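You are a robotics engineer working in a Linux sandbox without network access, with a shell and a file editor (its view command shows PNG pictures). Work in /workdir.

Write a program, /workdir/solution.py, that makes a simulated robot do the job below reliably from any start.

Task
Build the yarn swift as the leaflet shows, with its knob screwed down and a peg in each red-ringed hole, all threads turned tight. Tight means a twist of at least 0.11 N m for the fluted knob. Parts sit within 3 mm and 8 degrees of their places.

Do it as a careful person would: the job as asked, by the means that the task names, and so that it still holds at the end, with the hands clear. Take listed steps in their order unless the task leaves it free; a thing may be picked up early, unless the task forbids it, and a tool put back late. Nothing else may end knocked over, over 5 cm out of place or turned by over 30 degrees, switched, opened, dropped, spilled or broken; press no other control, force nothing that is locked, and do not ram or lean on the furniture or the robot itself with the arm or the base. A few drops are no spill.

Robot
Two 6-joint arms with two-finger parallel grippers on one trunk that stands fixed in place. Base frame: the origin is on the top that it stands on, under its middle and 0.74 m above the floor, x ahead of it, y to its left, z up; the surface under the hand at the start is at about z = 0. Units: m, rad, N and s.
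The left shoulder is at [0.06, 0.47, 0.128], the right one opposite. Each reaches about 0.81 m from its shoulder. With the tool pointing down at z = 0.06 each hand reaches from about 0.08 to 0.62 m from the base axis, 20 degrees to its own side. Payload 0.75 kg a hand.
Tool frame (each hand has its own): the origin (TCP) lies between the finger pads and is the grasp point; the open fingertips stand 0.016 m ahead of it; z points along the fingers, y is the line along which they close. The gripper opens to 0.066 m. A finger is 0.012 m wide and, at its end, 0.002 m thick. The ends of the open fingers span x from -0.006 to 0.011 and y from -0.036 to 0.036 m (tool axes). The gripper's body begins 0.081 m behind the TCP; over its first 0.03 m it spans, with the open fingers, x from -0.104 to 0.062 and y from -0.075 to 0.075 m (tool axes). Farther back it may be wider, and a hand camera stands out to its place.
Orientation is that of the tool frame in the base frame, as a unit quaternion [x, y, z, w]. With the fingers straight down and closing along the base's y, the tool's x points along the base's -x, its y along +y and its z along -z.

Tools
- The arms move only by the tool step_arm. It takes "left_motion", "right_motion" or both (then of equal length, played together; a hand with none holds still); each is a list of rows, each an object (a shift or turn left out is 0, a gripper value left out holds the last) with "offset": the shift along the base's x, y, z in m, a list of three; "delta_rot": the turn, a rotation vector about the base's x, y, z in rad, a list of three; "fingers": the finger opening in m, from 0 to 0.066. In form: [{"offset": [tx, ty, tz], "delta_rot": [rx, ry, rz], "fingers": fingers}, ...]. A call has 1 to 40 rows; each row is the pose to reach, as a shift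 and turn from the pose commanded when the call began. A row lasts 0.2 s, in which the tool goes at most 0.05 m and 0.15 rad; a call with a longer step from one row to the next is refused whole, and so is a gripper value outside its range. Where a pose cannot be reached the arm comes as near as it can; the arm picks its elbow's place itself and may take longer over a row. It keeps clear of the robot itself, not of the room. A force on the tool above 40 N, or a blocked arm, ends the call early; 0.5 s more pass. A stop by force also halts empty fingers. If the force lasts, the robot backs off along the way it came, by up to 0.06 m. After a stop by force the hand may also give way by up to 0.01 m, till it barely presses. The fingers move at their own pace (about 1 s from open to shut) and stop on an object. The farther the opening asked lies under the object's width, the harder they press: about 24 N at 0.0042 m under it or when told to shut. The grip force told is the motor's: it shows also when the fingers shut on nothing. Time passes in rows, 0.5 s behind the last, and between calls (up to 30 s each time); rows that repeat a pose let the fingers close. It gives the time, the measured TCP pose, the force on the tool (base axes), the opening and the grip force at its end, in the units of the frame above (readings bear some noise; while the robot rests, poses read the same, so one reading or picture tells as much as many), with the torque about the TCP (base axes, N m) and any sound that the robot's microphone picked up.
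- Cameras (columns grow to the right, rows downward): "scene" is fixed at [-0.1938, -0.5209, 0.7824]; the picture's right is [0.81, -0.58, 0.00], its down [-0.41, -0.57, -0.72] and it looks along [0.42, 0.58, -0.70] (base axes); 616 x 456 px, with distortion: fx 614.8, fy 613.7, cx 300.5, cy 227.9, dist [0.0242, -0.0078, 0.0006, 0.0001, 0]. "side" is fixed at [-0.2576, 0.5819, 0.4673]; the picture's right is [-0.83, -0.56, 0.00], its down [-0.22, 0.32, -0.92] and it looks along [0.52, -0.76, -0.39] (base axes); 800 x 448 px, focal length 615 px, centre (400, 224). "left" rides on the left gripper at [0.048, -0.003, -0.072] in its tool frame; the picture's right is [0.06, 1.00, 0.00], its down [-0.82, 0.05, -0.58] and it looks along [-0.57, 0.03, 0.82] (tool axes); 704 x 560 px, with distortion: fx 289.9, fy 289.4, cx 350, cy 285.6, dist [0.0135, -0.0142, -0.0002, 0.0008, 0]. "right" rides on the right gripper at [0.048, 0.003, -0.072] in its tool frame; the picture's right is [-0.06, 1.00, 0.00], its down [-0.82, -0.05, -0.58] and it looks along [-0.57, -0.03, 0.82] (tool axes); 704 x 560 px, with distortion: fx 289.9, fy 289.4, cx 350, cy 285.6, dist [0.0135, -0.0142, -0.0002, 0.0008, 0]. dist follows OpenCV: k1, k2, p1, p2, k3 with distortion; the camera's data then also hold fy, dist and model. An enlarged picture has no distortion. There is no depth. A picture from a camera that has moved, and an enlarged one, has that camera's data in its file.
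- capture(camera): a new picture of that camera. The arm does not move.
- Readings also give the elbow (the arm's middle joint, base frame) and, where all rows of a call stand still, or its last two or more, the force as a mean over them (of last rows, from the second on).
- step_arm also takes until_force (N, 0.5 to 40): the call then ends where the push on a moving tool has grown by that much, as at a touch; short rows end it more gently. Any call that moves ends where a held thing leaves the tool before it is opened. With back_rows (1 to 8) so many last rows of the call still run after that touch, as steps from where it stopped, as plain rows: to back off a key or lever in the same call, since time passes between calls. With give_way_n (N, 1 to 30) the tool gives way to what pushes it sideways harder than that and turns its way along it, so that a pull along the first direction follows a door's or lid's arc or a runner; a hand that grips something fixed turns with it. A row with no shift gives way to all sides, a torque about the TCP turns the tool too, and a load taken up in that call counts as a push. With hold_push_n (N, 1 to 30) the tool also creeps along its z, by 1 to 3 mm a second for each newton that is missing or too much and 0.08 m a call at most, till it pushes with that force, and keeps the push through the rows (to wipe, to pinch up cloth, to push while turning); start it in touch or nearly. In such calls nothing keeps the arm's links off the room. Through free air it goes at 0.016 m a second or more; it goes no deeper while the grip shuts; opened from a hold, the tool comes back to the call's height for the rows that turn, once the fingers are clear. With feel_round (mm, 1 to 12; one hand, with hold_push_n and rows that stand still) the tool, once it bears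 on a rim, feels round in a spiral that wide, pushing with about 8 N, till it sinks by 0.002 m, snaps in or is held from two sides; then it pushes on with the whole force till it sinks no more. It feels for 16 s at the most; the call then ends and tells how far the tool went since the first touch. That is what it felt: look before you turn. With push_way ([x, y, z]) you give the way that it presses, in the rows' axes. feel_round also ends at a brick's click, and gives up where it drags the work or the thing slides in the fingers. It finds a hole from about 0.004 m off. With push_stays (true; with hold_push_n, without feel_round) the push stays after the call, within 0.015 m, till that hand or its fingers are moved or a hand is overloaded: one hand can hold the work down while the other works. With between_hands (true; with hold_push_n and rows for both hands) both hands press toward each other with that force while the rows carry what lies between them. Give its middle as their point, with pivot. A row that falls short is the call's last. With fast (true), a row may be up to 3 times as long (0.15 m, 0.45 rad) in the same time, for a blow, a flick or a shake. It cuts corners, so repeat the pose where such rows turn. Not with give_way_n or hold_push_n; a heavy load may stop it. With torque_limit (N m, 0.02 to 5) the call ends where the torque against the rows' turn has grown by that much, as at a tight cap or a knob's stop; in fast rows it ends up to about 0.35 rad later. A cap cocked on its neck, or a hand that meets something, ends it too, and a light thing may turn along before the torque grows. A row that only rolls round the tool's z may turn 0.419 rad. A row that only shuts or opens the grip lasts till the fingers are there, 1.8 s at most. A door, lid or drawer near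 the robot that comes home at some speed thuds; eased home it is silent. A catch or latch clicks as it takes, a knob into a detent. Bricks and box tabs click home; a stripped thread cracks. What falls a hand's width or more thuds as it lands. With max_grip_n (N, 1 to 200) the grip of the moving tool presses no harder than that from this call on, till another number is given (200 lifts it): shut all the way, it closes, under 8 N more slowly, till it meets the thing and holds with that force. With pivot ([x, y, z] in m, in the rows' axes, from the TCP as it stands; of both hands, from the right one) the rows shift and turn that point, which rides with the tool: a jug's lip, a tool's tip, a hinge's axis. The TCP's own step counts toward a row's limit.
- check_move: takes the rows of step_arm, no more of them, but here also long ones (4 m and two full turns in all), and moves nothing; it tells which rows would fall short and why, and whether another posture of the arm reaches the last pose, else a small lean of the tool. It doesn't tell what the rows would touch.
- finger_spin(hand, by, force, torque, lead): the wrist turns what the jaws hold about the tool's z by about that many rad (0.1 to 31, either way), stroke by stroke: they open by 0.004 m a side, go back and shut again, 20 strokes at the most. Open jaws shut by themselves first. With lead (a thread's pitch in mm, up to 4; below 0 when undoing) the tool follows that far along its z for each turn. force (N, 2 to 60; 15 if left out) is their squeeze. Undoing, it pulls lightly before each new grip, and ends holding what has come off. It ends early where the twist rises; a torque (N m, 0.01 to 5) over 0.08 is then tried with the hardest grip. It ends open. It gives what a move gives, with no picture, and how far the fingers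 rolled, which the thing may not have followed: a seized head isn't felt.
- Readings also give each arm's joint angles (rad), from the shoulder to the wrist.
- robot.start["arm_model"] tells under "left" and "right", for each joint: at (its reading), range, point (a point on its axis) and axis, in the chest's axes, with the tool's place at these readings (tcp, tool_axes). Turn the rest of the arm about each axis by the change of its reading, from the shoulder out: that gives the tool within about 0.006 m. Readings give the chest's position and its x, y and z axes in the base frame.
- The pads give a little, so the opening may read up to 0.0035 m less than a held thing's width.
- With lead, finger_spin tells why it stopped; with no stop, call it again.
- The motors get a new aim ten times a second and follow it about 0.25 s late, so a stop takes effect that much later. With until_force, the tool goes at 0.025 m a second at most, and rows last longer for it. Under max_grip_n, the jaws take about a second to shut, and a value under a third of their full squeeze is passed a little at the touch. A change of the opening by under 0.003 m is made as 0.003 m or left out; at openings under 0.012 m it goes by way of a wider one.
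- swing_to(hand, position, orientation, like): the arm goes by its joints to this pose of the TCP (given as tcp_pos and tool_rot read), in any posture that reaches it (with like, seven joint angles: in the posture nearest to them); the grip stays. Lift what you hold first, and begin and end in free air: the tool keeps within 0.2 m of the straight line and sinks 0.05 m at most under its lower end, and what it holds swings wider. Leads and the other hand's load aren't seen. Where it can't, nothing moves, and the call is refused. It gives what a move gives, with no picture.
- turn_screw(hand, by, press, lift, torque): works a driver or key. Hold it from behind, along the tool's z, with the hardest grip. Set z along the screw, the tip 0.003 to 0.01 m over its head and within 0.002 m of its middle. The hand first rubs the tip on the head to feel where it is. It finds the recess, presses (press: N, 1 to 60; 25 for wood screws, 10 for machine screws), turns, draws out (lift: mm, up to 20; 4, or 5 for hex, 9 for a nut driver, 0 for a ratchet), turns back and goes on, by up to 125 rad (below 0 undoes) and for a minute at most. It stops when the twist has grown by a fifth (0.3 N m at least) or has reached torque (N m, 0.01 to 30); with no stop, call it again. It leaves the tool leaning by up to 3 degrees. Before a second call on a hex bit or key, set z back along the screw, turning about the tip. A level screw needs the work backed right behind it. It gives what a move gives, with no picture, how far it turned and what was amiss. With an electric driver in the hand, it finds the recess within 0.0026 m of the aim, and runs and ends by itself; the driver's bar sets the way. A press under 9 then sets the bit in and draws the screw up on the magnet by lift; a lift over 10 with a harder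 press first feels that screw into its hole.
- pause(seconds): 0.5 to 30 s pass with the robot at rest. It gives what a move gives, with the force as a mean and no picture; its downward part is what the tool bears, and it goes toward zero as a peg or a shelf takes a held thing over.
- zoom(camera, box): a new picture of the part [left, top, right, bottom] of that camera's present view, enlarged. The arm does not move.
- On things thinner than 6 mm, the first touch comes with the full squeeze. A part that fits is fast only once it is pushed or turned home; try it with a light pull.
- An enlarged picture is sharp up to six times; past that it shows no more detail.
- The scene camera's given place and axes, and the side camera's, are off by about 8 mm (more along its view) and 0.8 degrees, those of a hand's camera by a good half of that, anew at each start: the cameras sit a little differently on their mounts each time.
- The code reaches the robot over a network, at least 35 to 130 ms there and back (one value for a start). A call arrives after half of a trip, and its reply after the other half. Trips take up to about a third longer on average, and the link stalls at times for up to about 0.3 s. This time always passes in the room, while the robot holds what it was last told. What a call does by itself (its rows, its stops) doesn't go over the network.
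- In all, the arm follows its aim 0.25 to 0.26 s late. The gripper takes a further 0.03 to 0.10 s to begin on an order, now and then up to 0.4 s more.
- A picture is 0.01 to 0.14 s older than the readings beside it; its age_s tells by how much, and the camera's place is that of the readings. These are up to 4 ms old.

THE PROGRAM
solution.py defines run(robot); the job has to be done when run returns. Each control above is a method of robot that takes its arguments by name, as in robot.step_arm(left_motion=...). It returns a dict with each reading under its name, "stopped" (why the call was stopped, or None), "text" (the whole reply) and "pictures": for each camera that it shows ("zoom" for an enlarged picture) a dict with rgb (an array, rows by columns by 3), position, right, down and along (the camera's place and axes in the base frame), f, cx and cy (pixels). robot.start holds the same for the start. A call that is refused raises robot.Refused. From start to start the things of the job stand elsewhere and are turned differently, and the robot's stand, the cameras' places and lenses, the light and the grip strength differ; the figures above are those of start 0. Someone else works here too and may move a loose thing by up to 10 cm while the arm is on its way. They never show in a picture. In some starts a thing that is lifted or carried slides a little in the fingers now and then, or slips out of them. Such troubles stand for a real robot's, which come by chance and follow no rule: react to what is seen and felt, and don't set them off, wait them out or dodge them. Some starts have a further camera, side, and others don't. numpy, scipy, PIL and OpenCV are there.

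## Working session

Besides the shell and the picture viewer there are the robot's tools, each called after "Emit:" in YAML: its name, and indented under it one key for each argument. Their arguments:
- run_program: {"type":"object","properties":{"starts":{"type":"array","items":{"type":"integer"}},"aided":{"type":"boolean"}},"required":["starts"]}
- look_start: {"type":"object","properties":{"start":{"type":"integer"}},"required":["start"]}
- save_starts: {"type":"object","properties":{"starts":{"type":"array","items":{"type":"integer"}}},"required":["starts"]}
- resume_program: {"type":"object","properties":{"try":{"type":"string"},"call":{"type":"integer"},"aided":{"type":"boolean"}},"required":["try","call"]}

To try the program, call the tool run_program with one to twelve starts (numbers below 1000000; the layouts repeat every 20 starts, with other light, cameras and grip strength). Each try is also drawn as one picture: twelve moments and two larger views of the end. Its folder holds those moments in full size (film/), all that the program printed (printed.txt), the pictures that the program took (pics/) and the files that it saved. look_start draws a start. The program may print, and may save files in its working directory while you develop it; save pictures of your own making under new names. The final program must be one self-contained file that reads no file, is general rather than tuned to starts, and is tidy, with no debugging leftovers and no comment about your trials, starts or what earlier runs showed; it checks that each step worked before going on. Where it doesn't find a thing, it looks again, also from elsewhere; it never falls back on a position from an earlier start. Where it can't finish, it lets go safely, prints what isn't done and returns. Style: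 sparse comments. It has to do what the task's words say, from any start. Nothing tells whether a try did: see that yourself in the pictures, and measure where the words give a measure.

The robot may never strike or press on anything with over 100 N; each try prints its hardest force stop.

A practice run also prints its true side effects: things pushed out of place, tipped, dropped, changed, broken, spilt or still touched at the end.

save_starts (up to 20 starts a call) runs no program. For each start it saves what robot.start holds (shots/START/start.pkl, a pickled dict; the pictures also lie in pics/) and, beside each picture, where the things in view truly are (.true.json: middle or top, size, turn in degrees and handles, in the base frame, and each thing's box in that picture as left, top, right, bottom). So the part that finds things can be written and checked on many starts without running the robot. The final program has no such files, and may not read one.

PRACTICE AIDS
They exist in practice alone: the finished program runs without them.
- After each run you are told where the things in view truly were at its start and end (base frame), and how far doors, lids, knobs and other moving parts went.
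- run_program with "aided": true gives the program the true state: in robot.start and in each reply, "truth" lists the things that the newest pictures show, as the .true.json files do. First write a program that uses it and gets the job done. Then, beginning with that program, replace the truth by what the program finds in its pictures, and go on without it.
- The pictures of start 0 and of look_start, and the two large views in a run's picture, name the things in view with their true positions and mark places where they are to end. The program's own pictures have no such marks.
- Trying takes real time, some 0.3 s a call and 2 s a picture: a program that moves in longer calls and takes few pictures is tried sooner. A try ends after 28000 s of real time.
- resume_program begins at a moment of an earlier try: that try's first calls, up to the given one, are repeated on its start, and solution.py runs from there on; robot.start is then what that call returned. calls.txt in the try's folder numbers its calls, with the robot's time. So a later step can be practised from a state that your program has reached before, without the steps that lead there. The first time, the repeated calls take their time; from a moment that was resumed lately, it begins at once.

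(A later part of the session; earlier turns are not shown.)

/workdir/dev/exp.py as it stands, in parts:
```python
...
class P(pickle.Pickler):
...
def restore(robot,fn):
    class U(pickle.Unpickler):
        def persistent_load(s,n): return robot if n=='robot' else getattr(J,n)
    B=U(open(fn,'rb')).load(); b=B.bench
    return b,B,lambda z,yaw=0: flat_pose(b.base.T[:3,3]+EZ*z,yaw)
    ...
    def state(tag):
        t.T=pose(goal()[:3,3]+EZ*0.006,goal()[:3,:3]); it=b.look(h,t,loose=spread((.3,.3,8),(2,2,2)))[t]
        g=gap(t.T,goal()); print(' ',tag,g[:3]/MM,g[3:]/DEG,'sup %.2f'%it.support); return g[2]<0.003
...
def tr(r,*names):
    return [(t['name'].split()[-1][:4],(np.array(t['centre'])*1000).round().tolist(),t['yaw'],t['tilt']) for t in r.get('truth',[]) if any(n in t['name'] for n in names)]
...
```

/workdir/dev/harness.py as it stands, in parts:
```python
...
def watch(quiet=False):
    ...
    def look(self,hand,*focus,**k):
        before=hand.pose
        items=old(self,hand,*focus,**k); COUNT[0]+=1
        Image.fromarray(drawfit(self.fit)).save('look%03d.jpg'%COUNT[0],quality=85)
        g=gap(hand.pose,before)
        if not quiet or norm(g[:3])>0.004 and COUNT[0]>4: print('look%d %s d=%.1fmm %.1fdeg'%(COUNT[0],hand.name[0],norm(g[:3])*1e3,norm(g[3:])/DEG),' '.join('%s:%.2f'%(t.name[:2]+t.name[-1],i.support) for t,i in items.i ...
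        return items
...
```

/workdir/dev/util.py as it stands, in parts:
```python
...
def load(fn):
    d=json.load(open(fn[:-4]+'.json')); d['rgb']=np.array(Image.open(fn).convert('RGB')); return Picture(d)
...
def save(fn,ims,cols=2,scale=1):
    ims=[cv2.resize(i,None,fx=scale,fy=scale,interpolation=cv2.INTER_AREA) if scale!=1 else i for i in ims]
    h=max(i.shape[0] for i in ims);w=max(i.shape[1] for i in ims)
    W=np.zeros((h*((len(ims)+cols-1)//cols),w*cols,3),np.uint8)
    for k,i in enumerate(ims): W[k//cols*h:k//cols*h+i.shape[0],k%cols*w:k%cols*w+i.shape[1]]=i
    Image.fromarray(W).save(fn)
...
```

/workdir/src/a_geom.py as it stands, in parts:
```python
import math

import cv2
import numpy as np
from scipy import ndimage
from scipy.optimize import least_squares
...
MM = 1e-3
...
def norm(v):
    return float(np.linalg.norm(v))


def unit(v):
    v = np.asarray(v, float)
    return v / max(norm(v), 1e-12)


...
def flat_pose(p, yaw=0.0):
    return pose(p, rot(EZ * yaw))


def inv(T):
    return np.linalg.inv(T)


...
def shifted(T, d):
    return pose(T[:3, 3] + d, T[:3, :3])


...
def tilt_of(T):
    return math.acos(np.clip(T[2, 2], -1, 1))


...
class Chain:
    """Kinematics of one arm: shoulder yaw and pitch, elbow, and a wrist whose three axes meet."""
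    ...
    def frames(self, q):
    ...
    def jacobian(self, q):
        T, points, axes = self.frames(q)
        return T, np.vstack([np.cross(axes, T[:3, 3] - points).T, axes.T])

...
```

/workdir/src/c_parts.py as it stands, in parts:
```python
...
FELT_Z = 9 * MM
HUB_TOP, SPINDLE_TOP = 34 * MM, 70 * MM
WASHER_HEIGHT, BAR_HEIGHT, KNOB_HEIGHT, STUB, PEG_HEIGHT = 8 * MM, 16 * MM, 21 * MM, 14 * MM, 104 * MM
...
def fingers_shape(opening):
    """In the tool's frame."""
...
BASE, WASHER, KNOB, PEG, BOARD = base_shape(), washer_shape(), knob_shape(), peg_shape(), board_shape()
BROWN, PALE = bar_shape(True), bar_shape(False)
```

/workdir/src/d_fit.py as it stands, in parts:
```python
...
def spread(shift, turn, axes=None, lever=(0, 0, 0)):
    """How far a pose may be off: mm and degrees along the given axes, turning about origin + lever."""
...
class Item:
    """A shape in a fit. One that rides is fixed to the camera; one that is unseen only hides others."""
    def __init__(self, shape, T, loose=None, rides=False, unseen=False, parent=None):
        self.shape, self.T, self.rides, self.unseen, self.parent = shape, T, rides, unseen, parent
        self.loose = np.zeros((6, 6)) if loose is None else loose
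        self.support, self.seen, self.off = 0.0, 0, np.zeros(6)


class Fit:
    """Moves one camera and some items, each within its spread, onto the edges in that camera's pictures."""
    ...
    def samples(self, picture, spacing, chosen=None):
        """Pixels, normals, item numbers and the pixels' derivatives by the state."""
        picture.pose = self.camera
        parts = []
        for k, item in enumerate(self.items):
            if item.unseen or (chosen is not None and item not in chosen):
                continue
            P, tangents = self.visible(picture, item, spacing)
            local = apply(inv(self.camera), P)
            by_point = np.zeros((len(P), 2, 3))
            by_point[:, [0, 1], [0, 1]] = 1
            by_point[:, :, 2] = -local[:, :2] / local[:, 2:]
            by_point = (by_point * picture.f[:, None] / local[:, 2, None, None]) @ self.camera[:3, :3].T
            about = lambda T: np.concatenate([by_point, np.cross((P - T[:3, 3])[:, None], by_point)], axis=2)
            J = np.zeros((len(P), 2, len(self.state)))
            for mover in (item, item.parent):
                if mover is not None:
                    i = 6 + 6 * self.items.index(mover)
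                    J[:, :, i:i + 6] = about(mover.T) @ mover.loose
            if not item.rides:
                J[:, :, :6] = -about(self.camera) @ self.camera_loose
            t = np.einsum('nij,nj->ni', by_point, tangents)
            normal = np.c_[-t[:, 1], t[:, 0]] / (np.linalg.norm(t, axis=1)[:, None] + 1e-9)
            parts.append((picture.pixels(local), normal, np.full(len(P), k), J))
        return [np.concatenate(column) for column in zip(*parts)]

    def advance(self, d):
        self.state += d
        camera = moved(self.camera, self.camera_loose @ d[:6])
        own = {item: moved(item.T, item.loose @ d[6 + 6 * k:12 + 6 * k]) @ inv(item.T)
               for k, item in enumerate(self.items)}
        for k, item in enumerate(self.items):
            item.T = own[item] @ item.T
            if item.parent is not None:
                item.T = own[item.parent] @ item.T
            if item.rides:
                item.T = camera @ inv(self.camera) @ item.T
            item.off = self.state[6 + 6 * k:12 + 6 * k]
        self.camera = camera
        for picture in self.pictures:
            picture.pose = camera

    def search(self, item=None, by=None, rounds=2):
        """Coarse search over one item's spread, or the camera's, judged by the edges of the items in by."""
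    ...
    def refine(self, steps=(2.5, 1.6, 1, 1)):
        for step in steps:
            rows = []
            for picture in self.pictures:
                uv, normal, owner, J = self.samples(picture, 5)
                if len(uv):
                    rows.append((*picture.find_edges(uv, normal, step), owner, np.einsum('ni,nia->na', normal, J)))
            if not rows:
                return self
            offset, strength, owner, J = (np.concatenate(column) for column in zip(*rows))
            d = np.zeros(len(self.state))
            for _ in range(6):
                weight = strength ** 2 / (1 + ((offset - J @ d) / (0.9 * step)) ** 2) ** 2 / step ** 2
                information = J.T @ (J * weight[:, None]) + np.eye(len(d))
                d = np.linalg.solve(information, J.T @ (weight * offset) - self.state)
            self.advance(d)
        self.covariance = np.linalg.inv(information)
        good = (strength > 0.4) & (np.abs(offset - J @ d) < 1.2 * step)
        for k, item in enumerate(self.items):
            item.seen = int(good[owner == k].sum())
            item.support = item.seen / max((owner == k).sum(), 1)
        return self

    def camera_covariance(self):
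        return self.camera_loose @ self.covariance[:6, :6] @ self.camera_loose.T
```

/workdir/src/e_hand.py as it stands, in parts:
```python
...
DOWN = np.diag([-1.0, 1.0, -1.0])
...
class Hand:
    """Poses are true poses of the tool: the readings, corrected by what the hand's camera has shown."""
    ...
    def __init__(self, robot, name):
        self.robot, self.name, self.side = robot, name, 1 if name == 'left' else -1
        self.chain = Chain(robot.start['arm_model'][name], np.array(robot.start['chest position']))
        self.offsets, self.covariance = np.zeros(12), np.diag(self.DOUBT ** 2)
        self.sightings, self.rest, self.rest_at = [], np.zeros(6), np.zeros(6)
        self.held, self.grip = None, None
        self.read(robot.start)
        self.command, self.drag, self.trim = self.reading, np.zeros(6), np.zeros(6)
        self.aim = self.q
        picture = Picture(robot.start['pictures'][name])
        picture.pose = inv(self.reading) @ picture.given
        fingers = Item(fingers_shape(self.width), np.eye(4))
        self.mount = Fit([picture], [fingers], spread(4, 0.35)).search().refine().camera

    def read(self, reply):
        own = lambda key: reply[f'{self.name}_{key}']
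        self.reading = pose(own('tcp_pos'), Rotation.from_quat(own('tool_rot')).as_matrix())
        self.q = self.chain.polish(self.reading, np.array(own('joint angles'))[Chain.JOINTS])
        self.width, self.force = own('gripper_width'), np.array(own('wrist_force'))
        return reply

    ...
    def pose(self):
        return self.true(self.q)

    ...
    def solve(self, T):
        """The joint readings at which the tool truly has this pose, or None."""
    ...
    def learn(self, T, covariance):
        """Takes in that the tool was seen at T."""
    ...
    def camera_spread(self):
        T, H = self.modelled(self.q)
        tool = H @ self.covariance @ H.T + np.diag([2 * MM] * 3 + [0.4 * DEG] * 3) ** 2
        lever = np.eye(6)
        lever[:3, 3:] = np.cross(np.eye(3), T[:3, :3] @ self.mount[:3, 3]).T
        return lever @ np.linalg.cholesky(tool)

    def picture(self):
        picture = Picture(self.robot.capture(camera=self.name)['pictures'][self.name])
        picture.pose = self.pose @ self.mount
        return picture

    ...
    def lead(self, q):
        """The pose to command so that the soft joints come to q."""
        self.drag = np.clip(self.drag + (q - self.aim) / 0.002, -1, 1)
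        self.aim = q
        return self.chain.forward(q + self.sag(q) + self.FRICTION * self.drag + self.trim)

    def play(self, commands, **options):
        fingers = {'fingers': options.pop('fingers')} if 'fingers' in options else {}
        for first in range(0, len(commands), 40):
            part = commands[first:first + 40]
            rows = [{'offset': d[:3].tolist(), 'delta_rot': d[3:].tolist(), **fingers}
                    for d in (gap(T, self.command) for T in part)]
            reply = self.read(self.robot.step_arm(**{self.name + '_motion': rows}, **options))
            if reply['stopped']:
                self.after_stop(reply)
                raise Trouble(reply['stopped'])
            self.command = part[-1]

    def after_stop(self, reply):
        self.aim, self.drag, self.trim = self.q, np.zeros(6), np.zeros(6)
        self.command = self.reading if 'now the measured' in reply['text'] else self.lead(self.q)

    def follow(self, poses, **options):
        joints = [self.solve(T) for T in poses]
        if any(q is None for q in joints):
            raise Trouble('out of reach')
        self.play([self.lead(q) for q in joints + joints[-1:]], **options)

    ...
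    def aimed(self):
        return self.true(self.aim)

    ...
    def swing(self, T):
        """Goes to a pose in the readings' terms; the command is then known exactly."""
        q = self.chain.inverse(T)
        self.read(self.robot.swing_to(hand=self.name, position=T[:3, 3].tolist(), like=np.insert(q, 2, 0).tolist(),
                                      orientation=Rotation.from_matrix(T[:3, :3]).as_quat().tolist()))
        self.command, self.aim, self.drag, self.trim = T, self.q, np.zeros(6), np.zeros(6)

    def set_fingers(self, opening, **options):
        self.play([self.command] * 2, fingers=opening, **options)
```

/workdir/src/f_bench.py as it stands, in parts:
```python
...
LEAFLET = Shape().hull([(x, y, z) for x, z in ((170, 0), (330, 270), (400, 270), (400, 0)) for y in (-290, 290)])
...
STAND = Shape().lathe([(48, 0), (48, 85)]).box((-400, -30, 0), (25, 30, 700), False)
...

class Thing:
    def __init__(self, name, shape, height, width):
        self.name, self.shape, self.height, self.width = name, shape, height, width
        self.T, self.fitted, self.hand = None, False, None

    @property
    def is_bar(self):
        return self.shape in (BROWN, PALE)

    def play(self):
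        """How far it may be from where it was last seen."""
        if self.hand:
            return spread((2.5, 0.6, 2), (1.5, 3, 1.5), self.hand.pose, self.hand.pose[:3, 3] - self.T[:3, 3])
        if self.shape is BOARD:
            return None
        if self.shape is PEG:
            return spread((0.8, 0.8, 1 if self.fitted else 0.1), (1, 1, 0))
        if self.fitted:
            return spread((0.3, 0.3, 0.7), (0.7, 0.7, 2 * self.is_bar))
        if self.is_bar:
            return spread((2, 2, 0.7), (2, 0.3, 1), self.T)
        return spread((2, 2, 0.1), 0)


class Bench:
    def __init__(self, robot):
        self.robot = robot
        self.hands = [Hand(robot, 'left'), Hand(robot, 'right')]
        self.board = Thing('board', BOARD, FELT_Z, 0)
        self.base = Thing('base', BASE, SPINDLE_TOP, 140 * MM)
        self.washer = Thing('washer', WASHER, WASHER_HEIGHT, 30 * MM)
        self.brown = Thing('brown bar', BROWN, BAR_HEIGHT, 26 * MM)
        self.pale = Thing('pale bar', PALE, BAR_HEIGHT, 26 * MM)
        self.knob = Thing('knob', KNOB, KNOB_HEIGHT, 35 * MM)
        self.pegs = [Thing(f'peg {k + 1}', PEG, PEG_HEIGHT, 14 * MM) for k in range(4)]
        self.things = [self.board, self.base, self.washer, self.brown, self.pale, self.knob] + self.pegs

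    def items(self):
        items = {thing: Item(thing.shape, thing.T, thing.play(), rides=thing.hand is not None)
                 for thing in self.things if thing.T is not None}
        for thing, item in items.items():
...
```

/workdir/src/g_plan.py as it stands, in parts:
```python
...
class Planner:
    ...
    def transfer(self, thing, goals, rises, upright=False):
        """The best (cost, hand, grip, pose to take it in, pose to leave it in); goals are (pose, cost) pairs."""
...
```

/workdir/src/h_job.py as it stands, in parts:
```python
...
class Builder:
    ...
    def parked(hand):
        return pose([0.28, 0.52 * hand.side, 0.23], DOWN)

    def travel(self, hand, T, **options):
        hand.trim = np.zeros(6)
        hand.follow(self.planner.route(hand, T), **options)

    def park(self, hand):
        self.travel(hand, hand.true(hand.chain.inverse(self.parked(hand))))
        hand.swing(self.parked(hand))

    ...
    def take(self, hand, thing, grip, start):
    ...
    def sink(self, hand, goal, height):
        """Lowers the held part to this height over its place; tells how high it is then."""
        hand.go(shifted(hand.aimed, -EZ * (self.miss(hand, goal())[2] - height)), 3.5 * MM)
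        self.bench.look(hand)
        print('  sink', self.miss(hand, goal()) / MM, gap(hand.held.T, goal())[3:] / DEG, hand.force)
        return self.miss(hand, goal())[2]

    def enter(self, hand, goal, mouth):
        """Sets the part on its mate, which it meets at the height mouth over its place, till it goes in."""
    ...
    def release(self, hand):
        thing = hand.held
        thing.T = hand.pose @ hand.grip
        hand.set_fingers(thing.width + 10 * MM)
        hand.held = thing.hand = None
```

Emit:
resume_program:
  try: "021_start2"
  call: 175
  aided: true

```text
start 2: the program ran to its end; ended at 528 s after 79 calls; force stops 0; side effects: none; picture: runs/022_start2/film.png
truly, at the start (base frame, m): swift base middle [0.35, 0.0, 0.044], turned -90.0 degrees; thick bearing washer middle [0.345, 0.183, 0.013], turned -17.0 degrees; brown swift arm middle [0.235, 0.0, 0.017], turned -90.0 degrees; pale swift arm middle [0.475, 0.0, 0.017], turned -90.0 degrees; skein peg middle [0.395, -0.23, 0.063], turned -90.0 degrees; skein peg middle [0.395, 0.23, 0.063], turned -90.0 degrees; skein peg middle [0.305, -0.23, 0.063], turned -90.0 degrees; skein peg middle [0.305, 0.23, 0.063], turned -90.0 degrees; fluted knob middle [0.39, -0.108, 0.02], turned -112.0 degrees; green felt board middle [0.36, 0.0, 0.013], turned -90.0 degrees; swift leaflet middle [0.63, 0.0, 0.133], turned -90.0 degrees
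truly, at the end (base frame, m): swift base middle [0.35, 0.0, 0.044], turned -90.0 degrees; brown swift arm middle [0.35, 0.0, 0.059], turned -105.0 degrees; pale swift arm middle [0.35, 0.0, 0.059], turned -15.0 degrees; skein peg middle [0.395, -0.23, 0.063], turned -90.0 degrees; skein peg middle [0.395, 0.23, 0.063], turned -90.0 degrees; skein peg middle [0.305, -0.23, 0.063], turned -90.0 degrees; skein peg middle [0.305, 0.23, 0.063], turned -90.0 degrees; fluted knob middle [0.35, 0.0, 0.079], turned 172.0 degrees; green felt board middle [0.36, 0.0, 0.013], turned -90.0 degrees; swift leaflet middle [0.63, 0.0, 0.133], turned -90.0 degrees
[-3.1  3.1] [-0.   0.1 -1. ] [ 1.   0.8  0.8  0.   1.5 -0.3]
  sink [ 0.4 -0.2 10.3] [-0.1  0.2 -0. ] [0.2 0.  0.6]
  sink [ 0.  -0.   8.5] [0.7 0.  0. ] [1.2 3.3 6.5]
0 rolled 2.98 tq [0.02, -0.08, 0.07] [0.  2.7 2.6] w 34.7 None
   knob [0.  0.1 8.2] 0.68 hand [ 1.2 -1.6 16.7] tilt 0.2 [('base', [350.0, 0.0, 44.0], -90.0, 0), ('arm', [351.0, 1.0, 59.0], -15.0, 0), ('knob', [350.0, 0.0, 86.0], -5.0, 0)]
1 rolled 5.39 tq [0.05, -0.07, 0.06] [2.7 4.1 0.2] w 32.4 None
   knob [0.  0.1 7.2] 0.71 hand [-2.3 -0.1 16.9] tilt 0.8 [('base', [350.0, 0.0, 44.0], -90.0, 0), ('arm', [350.0, 0.0, 59.0], -15.0, 0), ('knob', [350.0, 0.0, 85.0], 62.0, 0)]
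2 rolled 5.40 tq [-0.12, 0.07, 0.1] [-0.2 -0.2  4.4] w 32.4 None
   knob [0.1 0.  6.2] 0.69 hand [ 1.5 -0.6 18.5] tilt 0.2 [('base', [350.0, 0.0, 44.0], -90.0, 0), ('arm', [350.0, 0.0, 59.0], -15.0, 0), ('knob', [350.0, 0.0, 84.0], 107.0, 0)]
3 rolled 5.39 tq [0.17, -0.11, 0.05] [-2.1 -1.9  0.5] w 32.4 None
   knob [0.1 0.  5.2] 0.66 hand [ 1.1 -2.  18.1] tilt 0.4 [('base', [350.0, 0.0, 44.0], -90.0, 0), ('arm', [350.0, 0.0, 59.0], -15.0, 0), ('knob', [350.0, 0.0, 82.0], 152.0, 0)]
4 rolled 5.39 tq [0.19, -0.1, 0.06] [-1.  -1.4  2.7] w 32.4 None
   knob [ 0.1 -0.1  4.4] 0.64 hand [ 0.8 -2.2 18.2] tilt 0.5 [('base', [350.0, 0.0, 44.0], -90.0, 0), ('arm', [350.0, 0.0, 59.0], -15.0, 0), ('knob', [350.0, 0.0, 81.0], -163.0, 0)]
5 rolled 5.40 tq [0.13, -0.01, 0.06] [-1.5 -0.7  2.6] w 32.4 None
   knob [0.1 0.  3.6] 0.65 hand [ 0.6 -2.6 17.3] tilt 0.6 [('base', [350.0, 0.0, 44.0], -90.0, 0), ('arm', [350.0, 0.0, 59.0], -15.0, 0), ('knob', [350.0, 0.0, 80.0], -117.0, 0)]
6 rolled 5.40 tq [0.1, -0.04, 0.04] [-1.5 -0.3  4.4] w 32.4 None
   knob [0.1 0.  2.8] 0.59 hand [ 1.1 -1.  17.2] tilt 0.1 [('base', [350.0, 0.0, 44.0], -90.0, 0), ('arm', [350.0, 0.0, 59.0], -15.0, 0), ('knob', [350.0, 0.0, 79.0], -73.0, 0)]
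7 rolled 1.92 tq [0.13, -0.2, -0.2] [-1.2 -2.5 -3.9] w 32.4 stopped in row 16 (right hand): the torque grew by the amount asked; the commanded pose is now the measured one
['time: 522.7', 'stopped in row 16 (right hand): the torque grew by the amount asked; the commanded pose is now the measured one']
checkpoint stop after call 76
   knob [-0.   0.1  1.9] 0.80 hand [-0.9  3.9 40.1] tilt 1.8 [('base', [350.0, 0.0, 44.0], -90.0, 0), ('arm', [350.0, 0.0, 59.0], -15.0, 0), ('knob', [350.0, 0.0, 79.0], 172.0, 0)]
```

```bash
cd /workdir && python - <<'E'
import pickle,numpy as np
L=pickle.load(open('runs/022_start2/log.pkl','rb'))
for i,(n,k,r) in enumerate(L):
    if i>=70 and 'right_tcp_pos' in r:
        m=k.get('right_motion',[{}])
        print(175+i,n,len(m),np.round(m[-1].get('offset',0),4),np.round(m[-1].get('delta_rot',0),3),m[-1].get('fingers'),r['right_tcp_pos'],r['right_joint angles'],r['right_torque'],r['right_wrist_force'])
E
```

```text
245 step_arm 2 [0. 0. 0.] [0. 0. 0.] 0.046 [0.3471, 0.0046, 0.0891] [1.018, 0.759, 0.0, 0.864, 0.024, 1.492, 2.702] [-0.03, -0.04, -0.01] [-0.9, -1.2, -0.1]
246 step_arm 40 [-0.0001  0.0001  0.    ] [ 0.005  0.058 -1.126] None [0.3474, 0.0025, 0.0865] [1.018, 0.761, 0.0, 0.867, 0.021, 1.494, -2.445] [0.03, -0.01, -0.02] [-1.7, -1.6, -0.4]
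247 step_arm 3 [ 0. -0. -0.] [-0.001 -0.013  0.257] None [0.3476, 0.0041, 0.0857] [1.018, 0.763, 0.0, 0.871, 0.024, 1.484, -2.705] [0.06, -0.02, 0.0] [0.3, 0.4, 0.9]
249 step_arm 7 [-0.      0.0001  0.0003] [-0.     0.001  0.003] None [0.3462, 0.0048, 0.0913] [1.019, 0.759, 0.0, 0.859, 0.023, 1.497, -2.707] [-0.03, 0.05, -0.05] [-1.6, -0.8, 0.2]
250 step_arm 2 [0. 0. 0.] [0. 0. 0.] 0.0 [0.3462, 0.005, 0.0911] [1.019, 0.759, 0.0, 0.859, 0.024, 1.497, -2.709] [-0.04, 0.01, -0.03] [-1.2, -1.1, 3.9]
251 step_arm 40 [ 0.0002 -0.0001 -0.0011] [-0.005 -0.057  1.123] None [0.3464, 0.0058, 0.0907] [1.019, 0.759, 0.0, 0.859, 0.026, 1.494, -0.787] [0.13, -0.2, -0.2] [-1.2, -2.5, -3.9]
252 step_arm 2 [0. 0. 0.] [0. 0. 0.] 0.046 [0.3461, 0.0054, 0.0908] [1.019, 0.761, 0.0, 0.857, 0.026, 1.499, -0.792] [0.02, -0.05, -0.01] [-2.0, -3.1, -1.5]
253 step_arm 16 [0.0013 0.0022 0.0136] [ 0.014 -0.111  1.916] None [0.3452, 0.0093, 0.1076] [1.016, 0.778, 0.0, 0.768, 0.052, 1.571, -2.716] [0.07, -0.01, -0.02] [-3.3, -4.7, -1.3]
```

```bash
cd /workdir && cat > solution.py <<'E'
import sys; sys.path[:0]=['/workdir/src','/workdir/dev']
from exp import *
def run(robot):
    z=unit([-0.005,-0.057,1.123])*-1
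    def turn(a,n=1,**o):
        r=robot.step_arm(right_motion=[{'delta_rot':(z*a*min(k+1,n)/n).tolist()} for k in range(n+2)],**o)
        return r
    def show(tag,r): print(tag,r['right_joint angles'][6],r['right_torque'][2],[l for l in r['text'].split('\n') if not l.startswith(('left','right','chest','time'))])
    show('a',turn(1.4,12))
    for k in range(22):
        r=turn(0.05); show(k,r)
        if r['right_torque'][2]>0.45: break
    print(tr(robot.capture(camera='right'),'knob','base','pale'))
    for k in range(12): show(k,turn(-0.04))
    print(tr(robot.capture(camera='right'),'knob','base','pale'))
E
```

```text
(no output)
```

Emit:
resume_program:
  try: "022_start2"
  call: 250
  aided: true

```text
start 2: the program ran to its end; ended at 554 s after 29 calls; force stops 0; side effects: sw knob is still touched; picture: runs/023_start2/film.png
truly, at the start (base frame, m): swift base middle [0.35, 0.0, 0.044], turned -90.0 degrees; thick bearing washer middle [0.345, 0.183, 0.013], turned -17.0 degrees; brown swift arm middle [0.235, 0.0, 0.017], turned -90.0 degrees; pale swift arm middle [0.475, 0.0, 0.017], turned -90.0 degrees; skein peg middle [0.395, -0.23, 0.063], turned -90.0 degrees; skein peg middle [0.395, 0.23, 0.063], turned -90.0 degrees; skein peg middle [0.305, -0.23, 0.063], turned -90.0 degrees; skein peg middle [0.305, 0.23, 0.063], turned -90.0 degrees; fluted knob middle [0.39, -0.108, 0.02], turned -112.0 degrees; green felt board middle [0.36, 0.0, 0.013], turned -90.0 degrees; swift leaflet middle [0.63, 0.0, 0.133], turned -90.0 degrees
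truly, at the end (base frame, m): swift base middle [0.35, 0.0, 0.044], turned -90.0 degrees; brown swift arm middle [0.35, 0.0, 0.059], turned -105.0 degrees; pale swift arm middle [0.35, 0.0, 0.059], turned -15.0 degrees; skein peg middle [0.395, -0.23, 0.063], turned -90.0 degrees; skein peg middle [0.395, 0.23, 0.063], turned -90.0 degrees; skein peg middle [0.305, -0.23, 0.063], turned -90.0 degrees; skein peg middle [0.305, 0.23, 0.063], turned -90.0 degrees; fluted knob middle [0.35, 0.0, 0.079], turned -171.0 degrees; green felt board middle [0.36, 0.0, 0.013], turned -90.0 degrees; swift leaflet middle [0.63, 0.0, 0.133], turned -90.0 degrees
a -1.316 0.05 []
0 -1.271 0.07 []
1 -1.22 0.07 []
2 -1.169 0.03 []
3 -1.121 0.08 []
4 -1.072 0.11 []
5 -1.023 0.11 []
6 -0.974 0.14 []
7 -0.925 0.17 []
8 -0.873 0.17 []
9 -0.82 0.22 []
10 -0.777 0.22 []
11 -0.723 0.23 []
12 -0.679 0.23 []
13 -0.634 0.51 []
[('base', [350.0, 0.0, 44.0], -90.0, 0), ('arm', [350.0, 0.0, 59.0], -15.0, 0), ('knob', [350.0, 0.0, 79.0], 165.0, 0)]
0 -0.641 -0.15 []
1 -0.679 -0.22 []
2 -0.716 -0.22 []
3 -0.757 -0.25 []
4 -0.796 -0.19 []
5 -0.843 -0.21 []
6 -0.885 -0.19 []
7 -0.92 -0.14 []
8 -0.958 -0.16 []
9 -0.998 -0.14 []
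10 -1.038 -0.09 []
11 -1.08 -0.08 []
[('base', [350.0, 0.0, 44.0], -90.0, 0), ('arm', [350.0, 0.0, 59.0], -15.0, 0), ('knob', [350.0, 0.0, 79.0], -171.0, 0)]
```

```bash
cd /workdir && python - <<'E'
s=open('src/e_hand.py').read()
s=s.replace('''                self.after_stop(reply)
''','''                self.aim, self.drag, self.trim = self.q, np.zeros(6), np.zeros(6)
                self.command = self.lead(self.q)
''')
s=s[:s.index("    def after_stop")]+s[s.index("    def follow"):]
open('src/e_hand.py','w').write(s)
E
cat >> dev/exp.py <<'E'
def put_pegs(B,count=4):
    b=B.bench; robot=B.robot
    holes=[(bar,e) for bar in (b.brown,b.pale) for e in (-1,1)]
    spot=lambda hole: hole[0].T@pose([hole[1]*RING_AT,0,BAR_HEIGHT-STUB])
    pegs=list(b.pegs)
    for n in range(count):
        plans=[(B.planner.transfer(p,[(flat_pose(spot(hl)[:3,3]),0)],(0.05,0.035)),p,hl) for p in pegs for hl in holes]
        print(np.array([x[0][0] for x in plans]))
        (cost,h,grip,start,end),t,hole=min(plans,key=lambda x:x[0][0])
        pegs.remove(t); holes.remove(hole)
        print('==',t.name,'cost %.1f'%cost,h.name,'tilt %.0f'%(tilt_of(grip@pose(R=DOWN))/DEG),hole[0].name,hole[1])
        for o in b.hands:
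            if o is not h and norm(o.reading[:3,3]-B.parked(o)[:3,3])>0.03: B.park(o)
        B.take(h,t,grip,start)
        print('grip',gap(h.grip,grip)[:3]/MM,gap(h.grip,grip)[3:]/DEG)
        goal=lambda: pose(spot(hole)[:3,3],end[:3,:3])
        B.travel(h,shifted(goal(),EZ*0.026)@inv(h.grip)); b.look(h,hole[0])
        B.enter(h,goal,0.014)
        print(tr(robot.L[-1][2],'peg'))
        B.sink(h,goal,0.005); B.sink(h,goal,-0.001)
        print([l for r in robot.L[-4:] for l in r[2]['text'].split('\n') if 'sound' in l or 'click' in l])
        B.release(h); t.fitted=True; t.T=goal()
        h.go(shifted(h.aimed,-h.aimed[:3,2]*0.05)); it=b.look(h,t,loose=spread((.3,.3,5),(2,2,0)))[t]
        print('rests',gap(t.T,goal())[:3]/MM,gap(t.T,goal())[3:]/DEG,it.support)
E
cat > solution.py <<'E'
import sys; sys.path[:0]=['/workdir/src','/workdir/dev']
from exp import *
def run(robot):
    robot=Log(robot); watch(quiet=True)
    try: go(robot)
    finally: robot.save()
def go(robot):
    b,B,seat=restore(robot,'/workdir/runs/022_start2/stop.ck')
    t=b.knob; h=b.hands[1]; h.command=h.lead(h.q)
    h.set_fingers(0.046); t.T=seat(0.0593)
    h.go(shifted(h.aimed,EZ*0.04)); print(gap(h.pose,h.aimed)*1000)
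    h.swing(h.lead(h.aim)); print(gap(h.pose,h.aimed)*1000)
    b.look(h)
    put_pegs(B)
    for h in b.hands: B.park(h)
E
```

```text
(no output)
```

Emit:
resume_program:
  try: "022_start2"
  call: 251
  aided: true

```text
start 2: the program ran to its end; ended at 790 s after 169 calls; force stops 0; side effects: none; picture: runs/024_start2/film.png
truly, at the start (base frame, m): swift base middle [0.35, 0.0, 0.044], turned -90.0 degrees; thick bearing washer middle [0.345, 0.183, 0.013], turned -17.0 degrees; brown swift arm middle [0.235, 0.0, 0.017], turned -90.0 degrees; pale swift arm middle [0.475, 0.0, 0.017], turned -90.0 degrees; skein peg middle [0.395, -0.23, 0.063], turned -90.0 degrees; skein peg middle [0.395, 0.23, 0.063], turned -90.0 degrees; skein peg middle [0.305, -0.23, 0.063], turned -90.0 degrees; skein peg middle [0.305, 0.23, 0.063], turned -90.0 degrees; fluted knob middle [0.39, -0.108, 0.02], turned -112.0 degrees; green felt board middle [0.36, 0.0, 0.013], turned -90.0 degrees; swift leaflet middle [0.63, 0.0, 0.133], turned -90.0 degrees
truly, at the end (base frame, m): swift base middle [0.35, 0.0, 0.044], turned -90.0 degrees; brown swift arm middle [0.351, 0.0, 0.059], turned -106.0 degrees; pale swift arm middle [0.35, 0.0, 0.059], turned -16.0 degrees; skein peg middle [0.471, -0.035, 0.105], turned -76.0 degrees; skein peg middle [0.23, 0.034, 0.105], turned -135.0 degrees; skein peg middle [0.316, -0.12, 0.105], turned -75.0 degrees; skein peg middle [0.385, 0.12, 0.105], turned -90.0 degrees; fluted knob middle [0.35, 0.0, 0.079], turned 172.0 degrees
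. ] [ 0.1 -0.4  1.5]
  sink [ 0.3  0.  10.3] [-0.1 -0.1 -0. ] [ 0.5 -0.4  0.9]
[('peg', [395.0, -230.0, 63.0], -90.0, 0), ('peg', [395.0, 230.0, 63.0], -90.0, 0), ('peg', [305.0, -230.0, 63.0], -90.0, 0), ('peg', [384.0, 120.0, 115.0], -90.0, 0)]
  sink [-0.   0.5  4.4] [-0. -0. -0.] [-0.2 -0.8  1.4]
  sink [-0.2  0.8  0.2] [0.2 0.1 0. ] [ 0.1 -0.9  1.6]
[]
rests [0.  0.3 0.9] [-0.1 -0.   0. ] 0.8961038961038961
[2.6 0.  2.7 0.  0.2 1.4 0.  0.2 1.5]
== peg 3 cost 0.0 right tilt 0 brown bar -1
took peg 3 width 12.5 err [-0.6 -0.3 -1.5]
grip [-1.1 -0.5 -1.6] [ 0.4 -0.3  0.4]
  sink [ 0.   0.6 12.4] [0.1 0.1 0.1] [-1.3  0.9  1.2]
  sink [ 0.   0.4 12.2] [0.1 0.1 0.1] [ 0.6 -0.4  2. ]
  sink [-0.3  0.  10.5] [-0.   0.1  0.2] [-0.1 -0.7  1.2]
[('peg', [395.0, -230.0, 63.0], -90.0, 0), ('peg', [395.0, 230.0, 63.0], -90.0, 0), ('peg', [315.0, -120.0, 116.0], -75.0, 0), ('peg', [385.0, 120.0, 105.0], -90.0, 0)]
  sink [0.1 0.3 5.4] [0.1 0.  0.1] [0.3 0.2 1.7]
  sink [-0.3 -0.1 -0.1] [-0.2  0.3  0.1] [-0.4 -0.3  1.6]
[]
rests [0.1 0.1 0.1] [-0.2 -0.1  0. ] 0.8955223880597015
[0.  2.7 0.2 1.5]
== peg 2 cost 0.0 left tilt 0 pale bar -1
took peg 2 width 12.5 err [-0.4 -0.5 -0.7]
grip [-0.1  0.7 -1.1] [-0.6 -0.4 -0.1]
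  sink [ 0.1 -0.5 13.2] [ 0.1 -0.  -0.4] [-0.5 -0.9  1.8]
  sink [-0.4  0.6 10. ] [ 0.2  0.1 -0.4] [ 0.2 -0.1  1.8]
[('peg', [395.0, -230.0, 63.0], -90.0, 0), ('peg', [230.0, 35.0, 112.0], -136.0, 0), ('peg', [316.0, -120.0, 105.0], -75.0, 0), ('peg', [385.0, 120.0, 105.0], -90.0, 0)]
  sink [-0.   0.2  5. ] [ 0.1  0.  -0.4] [-0.1 -0.8  0.4]
  sink [-0.1  0.1  0.8] [ 0.2  0.2 -0.4] [0.1 0.4 1.4]
[]
rests [ 0.1 -0.1  1. ] [-0.5 -1.2 -0. ] 0.9324324324324325
[1.5]
== peg 4 cost 1.5 right tilt 30 pale bar 1
took peg 4 width 12.5 err [ 0.6 -0.6 -2.3]
grip [ 41.3  -0.2 -11.6] [ 0.1 59.7  0.1]
  sink [ 1.2 -0.6 14.2] [-0.1 -0.1 -0.4] [0.1 0.5 1.5]
  sink [ 1.   0.4 13.6] [ 0.1 -0.1  0.1] [-0.7  0.   0.5]
  sink [-0.4 -1.1 13.5] [-0.5  0.   0.3] [0.7 1.  0.9]
  sink [ 0.6  0.3 14. ] [-0.2  0.1 -0.1] [0.  0.3 1.2]
  sink [-2.6 -2.  12.4] [-1.   1.  -0.2] [0.8 0.  1. ]
  sink [-0.9 -0.6 10.3] [-0.1 -0.1 -0.2] [0.1 0.7 0.8]
[('peg', [470.0, -35.0, 122.0], -76.0, 0), ('peg', [228.0, 35.0, 98.0], -135.0, 3), ('peg', [316.0, -120.0, 105.0], -75.0, 0), ('peg', [385.0, 120.0, 105.0], -90.0, 0)]
  sink [-0.7 -0.2  5.7] [-0.  -0.  -0.2] [ 0.  -0.1  0.4]
  sink [-1.7 -1.3  0.6] [-0.8  0.7 -0.2] [ 0.6 -0.5  0.6]
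[]
rests [ 0.1  0.2 -0. ] [ 0.1 -0.2 -0. ] 0.7721518987341772
```

```bash
cd /workdir && head -8 runs/024_start2/printed.txt; cp -r src src_v1 && python - <<'E'
s=open('src/d_fit.py').read()
s=s.replace('''        self.support, self.seen, self.off = 0.0, 0, np.zeros(6)
''','''        self.support, self.shown, self.off = 0.0, 0, np.zeros(6)

    @property
    def lineage(self):
        return [self] + (self.parent.lineage if self.parent else [])

    @property
    def found(self):
        return self.support > 0.45 and self.shown > 25
''')
s=s.replace('''"""Pixels, normals, item numbers and the pixels' derivatives by the state."""''','''"""Pixels, normals, groups (two an item: edges across and along it) and derivatives by the state."""''')
s=s.replace('''            for mover in (item, item.parent):
                if mover is not None:
                    i = 6 + 6 * self.items.index(mover)
                    J[:, :, i:i + 6] = about(mover.T) @ mover.loose
''','''            for mover in item.lineage:
                i = 6 + 6 * self.items.index(mover)
                J[:, :, i:i + 6] = about(mover.T) @ mover.loose
''')
s=s.replace("normal, np.full(len(P), k), J))","normal, 2 * k + (np.abs(tangents @ item.T[:3, 0]) > 0.8), J))")
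s=s.replace('''            item.T = own[item] @ item.T
            if item.parent is not None:
                item.T = own[item.parent] @ item.T
''','''            for mover in item.lineage:
                item.T = own[mover] @ item.T
''')
s=s.replace("uv, normal, owner, J = self.samples(picture, 5)","uv, normal, group, J = self.samples(picture, 5)").replace("step), owner, np.einsum","step), group, np.einsum").replace("offset, strength, owner, J =","offset, strength, group, J =")
s=s.replace('''            item.seen = int(good[owner == k].sum())
            item.support = item.seen / max((owner == k).sum(), 1)
''','''            parts = [good[group == 2 * k], good[group == 2 * k + 1], good[group // 2 == k]]
            item.shown = len(parts[2])
            item.support = min((part.mean() for part in parts if len(part) >= min(20, item.shown) > 0), default=0.0)
''')
open('src/d_fit.py','w').write(s)

s=open('src/e_hand.py').read()
s=s.replace("        self.held, self.grip = None, None\n","        self.held, self.grip, self.was_stopped = None, None, True\n")
s=s.replace("        self.width, self.force = own('gripper_width'), np.array(own('wrist_force'))\n","        self.width, self.twist = own('gripper_width'), own('torque')[2]\n")
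s=s.replace('''                self.command = self.lead(self.q)
''','''                self.command, self.was_stopped = self.lead(self.q), True
''')
s=s.replace('''        self.command, self.aim, self.drag, self.trim = T, self.q, np.zeros(6), np.zeros(6)
''','''        self.command, self.aim, self.drag, self.trim = T, self.q, np.zeros(6), np.zeros(6)
        self.was_stopped = False

    def roll(self, angle, drop=0.0, step=0.13, **options):
        """Turns the wrist clockwise, as seen from behind, while the tool sinks by drop."""
        start, d = self.aim, np.linalg.solve(self.chain.jacobian(self.aim)[1], np.r_[0, 0, -drop, 0, 0, 0])
        d[5], rows = angle, int(abs(angle) / step) + 1
        self.play([self.lead(start + d * min(k / rows, 1)) for k in range(1, rows + 2)], **options)
''')
open('src/e_hand.py','w').write(s)

s=open('src/f_bench.py').read()
s=s[:s.index("class Thing:")]+'''class Thing:
    """A part. Its pose is None while it is lost; one that is put together sits on another."""

    def __init__(self, name, shape, height, width):
        self.name, self.shape, self.height, self.width = name, shape, height, width
        self.T, self.on, self.hand = None, None, None

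    @property
    def is_bar(self):
        return self.shape in (BROWN, PALE)

    def rides_on(self, other):
        return self is other or self.on is not None and self.on.rides_on(other)

    def play(self):
        """How far it may be from where it was last seen."""
        if self.hand:
            return spread((2.5, 0.6, 2), (1.5, 3, 1.5), self.hand.pose, self.hand.pose[:3, 3] - self.T[:3, 3])
        if self.shape is BOARD:
            return None
        if self.on and self.is_bar:
            return spread((0.3, 0.3, 0.5), (0.7, 0.7, 2 if self.shape is BROWN else 0.5))
        if self.on:
            return spread((0.3, 0.3, 0.7), (0.7, 0.7, 0))
        if self.shape is PEG:
            return spread((0.8, 0.8, 0.1), (1, 1, 0))
        if self.is_bar:
            return spread((2, 2, 0.7), (2, 0.3, 1), self.T)
        return spread((2, 2, 0.1), 0)


class Bench:
    def __init__(self, robot):
        self.robot = robot
        self.hands = [Hand(robot, 'left'), Hand(robot, 'right')]
        self.board = Thing('board', BOARD, FELT_Z, 0)
        self.base = Thing('base', BASE, SPINDLE_TOP, 140 * MM)
        self.washer = Thing('washer', WASHER, WASHER_HEIGHT, 30 * MM)
        self.brown = Thing('brown bar', BROWN, BAR_HEIGHT, 26 * MM)
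        self.pale = Thing('pale bar', PALE, BAR_HEIGHT, 26 * MM)
        self.knob = Thing('knob', KNOB, KNOB_HEIGHT, 35 * MM)
        self.pegs = [Thing('peg', PEG, PEG_HEIGHT, 14 * MM) for _ in range(4)]
        self.things = [self.board, self.base, self.washer, self.brown, self.pale, self.knob] + self.pegs

    def put(self, thing, T):
        """Notes a new pose for the thing and for all that sits on it."""
        for other in self.things:
            if other is not thing and other.rides_on(thing):
                other.T = T @ inv(thing.T) @ other.T
        thing.T = T

    @contextmanager
    def supposing(self, thing, T):
        was = [other.T for other in self.things]
        self.put(thing, T)
        try:
            yield
        finally:
            for other, old in zip(self.things, was):
                other.T = old

    def items(self):
        items = {thing: Item(thing.shape, thing.T, thing.play(), rides=thing.hand is not None)
                 for thing in self.things if thing.T is not None}
        for thing, item in items.items():
            item.parent = items.get(thing.on)
        return items

    def look(self, hand, focus=None, loose=None, picture=None):
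        """Fits the hand's picture: corrects the hand's pose, its hold and the things in view."""
        self.picture = picture = picture or hand.picture()
        picture.pose = hand.pose @ hand.mount
        if hand.held:
            hand.held.T = hand.pose @ hand.grip
        items = self.items()
        if loose is not None:
            items[focus].loose = loose
        fingers = Item(fingers_shape(hand.width), hand.pose, rides=True, unseen=True)
        fit = Fit([picture], [*items.values(), fingers], hand.camera_spread())
        if hand.held:
            fit.search(items[hand.held])
        fit.search(by=[item for thing, item in items.items() if not thing.hand and (loose is None or thing is not focus)])
        if focus and not focus.hand:
            fit.search(items[focus])
        fit.refine()
        tool = fit.camera @ inv(hand.mount)
        if sum(item.support * item.shown for item in items.values() if item.found and not item.rides) > 50:
            lever = np.eye(6)
            lever[:3, 3:] = np.cross(np.eye(3), tool[:3, 3] - fit.camera[:3, 3]).T
            hand.learn(tool, lever @ fit.camera_covariance() @ lever.T)
            for thing, item in items.items():
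                if item.found and not thing.hand:
                    self.put(thing, item.T)
        if hand.held:
            if items[hand.held].found:
                hand.grip = inv(tool) @ items[hand.held].T
            hand.held.T = hand.pose @ hand.grip
        self.fit = fit
        return items

    def obstacles(self, *but):
        found = [(thing.shape, inv(thing.T)) for thing in self.things
                 if thing.T is not None and thing.hand is None and thing not in but]
        return found + [(LEAFLET, inv(self.board.T)), (STAND, np.eye(4))]
'''
open('src/f_bench.py','w').write(s)
s=open('src/a_geom.py').read()
s=s.replace("import math\n","import math\nfrom collections import namedtuple\nfrom contextlib import contextmanager\nfrom itertools import permutations, product\n",1)
open('src/a_geom.py','w').write(s)
E
python - <<'E'
import sys; sys.path[:0]=['/workdir/src','/workdir/dev']
from util import *
d=pickle.load(open('/workdir/shots/0/start.pkl','rb'))
for h in('left','right'):
    c=Chain(d['arm_model'][h],np.array(d['chest position'])); T,p,a=c.frames(c.q0); print(a[5]@T[:3,2],c.limits.round(2).tolist())
for s in range(20):
    d=pickle.load(open(f'/workdir/shots/{s}/start.pkl','rb')); print(s,d['left_tcp_pos'],d['right_tcp_pos'],np.round(d['pictures']['scene']['position'],2))
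E
```

```text
[-0.5 -0.3  0.6 -0.2  0.2  7. ]
[0. 0. 0. 0. 0. 0.]
[2.6 0.  0.  2.6 2.8 0.  0.  2.8 0.  3.6 0.2 1.4 0.  3.8 0.2 1.5]
== peg 1 cost 0.0 left tilt 0 brown bar 1
took peg 1 width 12.5 err [-0.   1.6 -1.9]
grip [-1.8 -0.3 -2.2] [ 0.3 -0.5  0.1]
  sink [ 0.3 -0.  12.3] [-0.1 -0.1 -0. ] [ 0.1 -0.4  1.5]
  sink [ 0.3  0.  10.3] [-0.1 -0.1 -0. ] [ 0.5 -0.4  0.9]
-0.9999996779044421 [[-3.05, 3.05], [-1.82, 1.22], [0.03, 3.11], [-3.05, 3.05], [-1.83, 2.2], [-3.05, 3.05]]
0.9999996719012789 [[-3.05, 3.05], [-1.82, 1.22], [0.03, 3.11], [-3.05, 3.05], [-1.83, 2.2], [-3.05, 3.05]]
0 [0.2872, 0.0086, 0.2238] [0.3451, -0.3816, 0.2632] [-0.19 -0.52  0.78]
1 [0.3431, 0.0799, 0.2249] [0.2885, -0.2055, 0.303] [-0.11 -0.45  0.72]
2 [0.2863, 0.0306, 0.2562] [0.2789, -0.2179, 0.2943] [0.61 0.59 1.1 ]
3 [0.3398, 0.094, 0.2247] [0.3381, -0.2465, 0.2605] [-0.1  -0.44  0.76]
4 [0.3494, 0.0435, 0.2252] [0.3185, -0.2713, 0.3072] [-0.23 -0.42  0.78]
5 [0.3314, 0.122, 0.2597] [0.3519, -0.2247, 0.2271] [-0.13 -0.33  0.75]
6 [0.3441, 0.0765, 0.2242] [0.308, -0.1741, 0.2877] [-0.27 -0.41  0.66]
7 [0.2879, 0.0256, 0.2659] [0.2918, -0.1999, 0.2805] [0.56 0.47 0.82]
8 [0.3475, 0.0568, 0.2254] [0.3583, -0.3214, 0.2501] [-0.26 -0.47  0.73]
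9 [0.3455, 0.0675, 0.2243] [0.2987, -0.1888, 0.2769] [-0.13 -0.38  0.76]
10 [0.3963, 0.4695, 0.2879] [0.3168, -0.416, 0.295] [-0.46  0.77  1.03]
11 [0.2884, -0.0007, 0.2269] [0.2857, -0.2088, 0.3164] [0.57 0.54 0.89]
12 [0.32, 0.1498, 0.227] [0.3141, -0.1595, 0.2271] [-0.21 -0.33  0.75]
13 [0.2874, 0.018, 0.2251] [0.4078, -0.4147, 0.2518] [-0.09 -0.52  0.8 ]
14 [0.3242, 0.1404, 0.2256] [0.3157, -0.1567, 0.226] [-0.27 -0.36  0.67]
15 [0.3119, 0.1658, 0.227] [0.3255, -0.1388, 0.2702] [-0.16 -0.32  0.78]
16 [0.3958, 0.6071, 0.2138] [0.3008, -0.291, 0.3174] [-0.07 -0.42  0.89]
17 [0.3401, 0.0944, 0.2245] [0.2953, -0.1934, 0.2575] [-0.15 -0.51  0.65]
18 [0.3426, 0.0832, 0.2246] [0.3484, -0.2301, 0.2272] [-0.41 -0.76  0.76]
19 [0.3955, 0.4707, 0.2417] [0.3545, -0.3097, 0.2489] [-0.15 -0.32  0.92]
```

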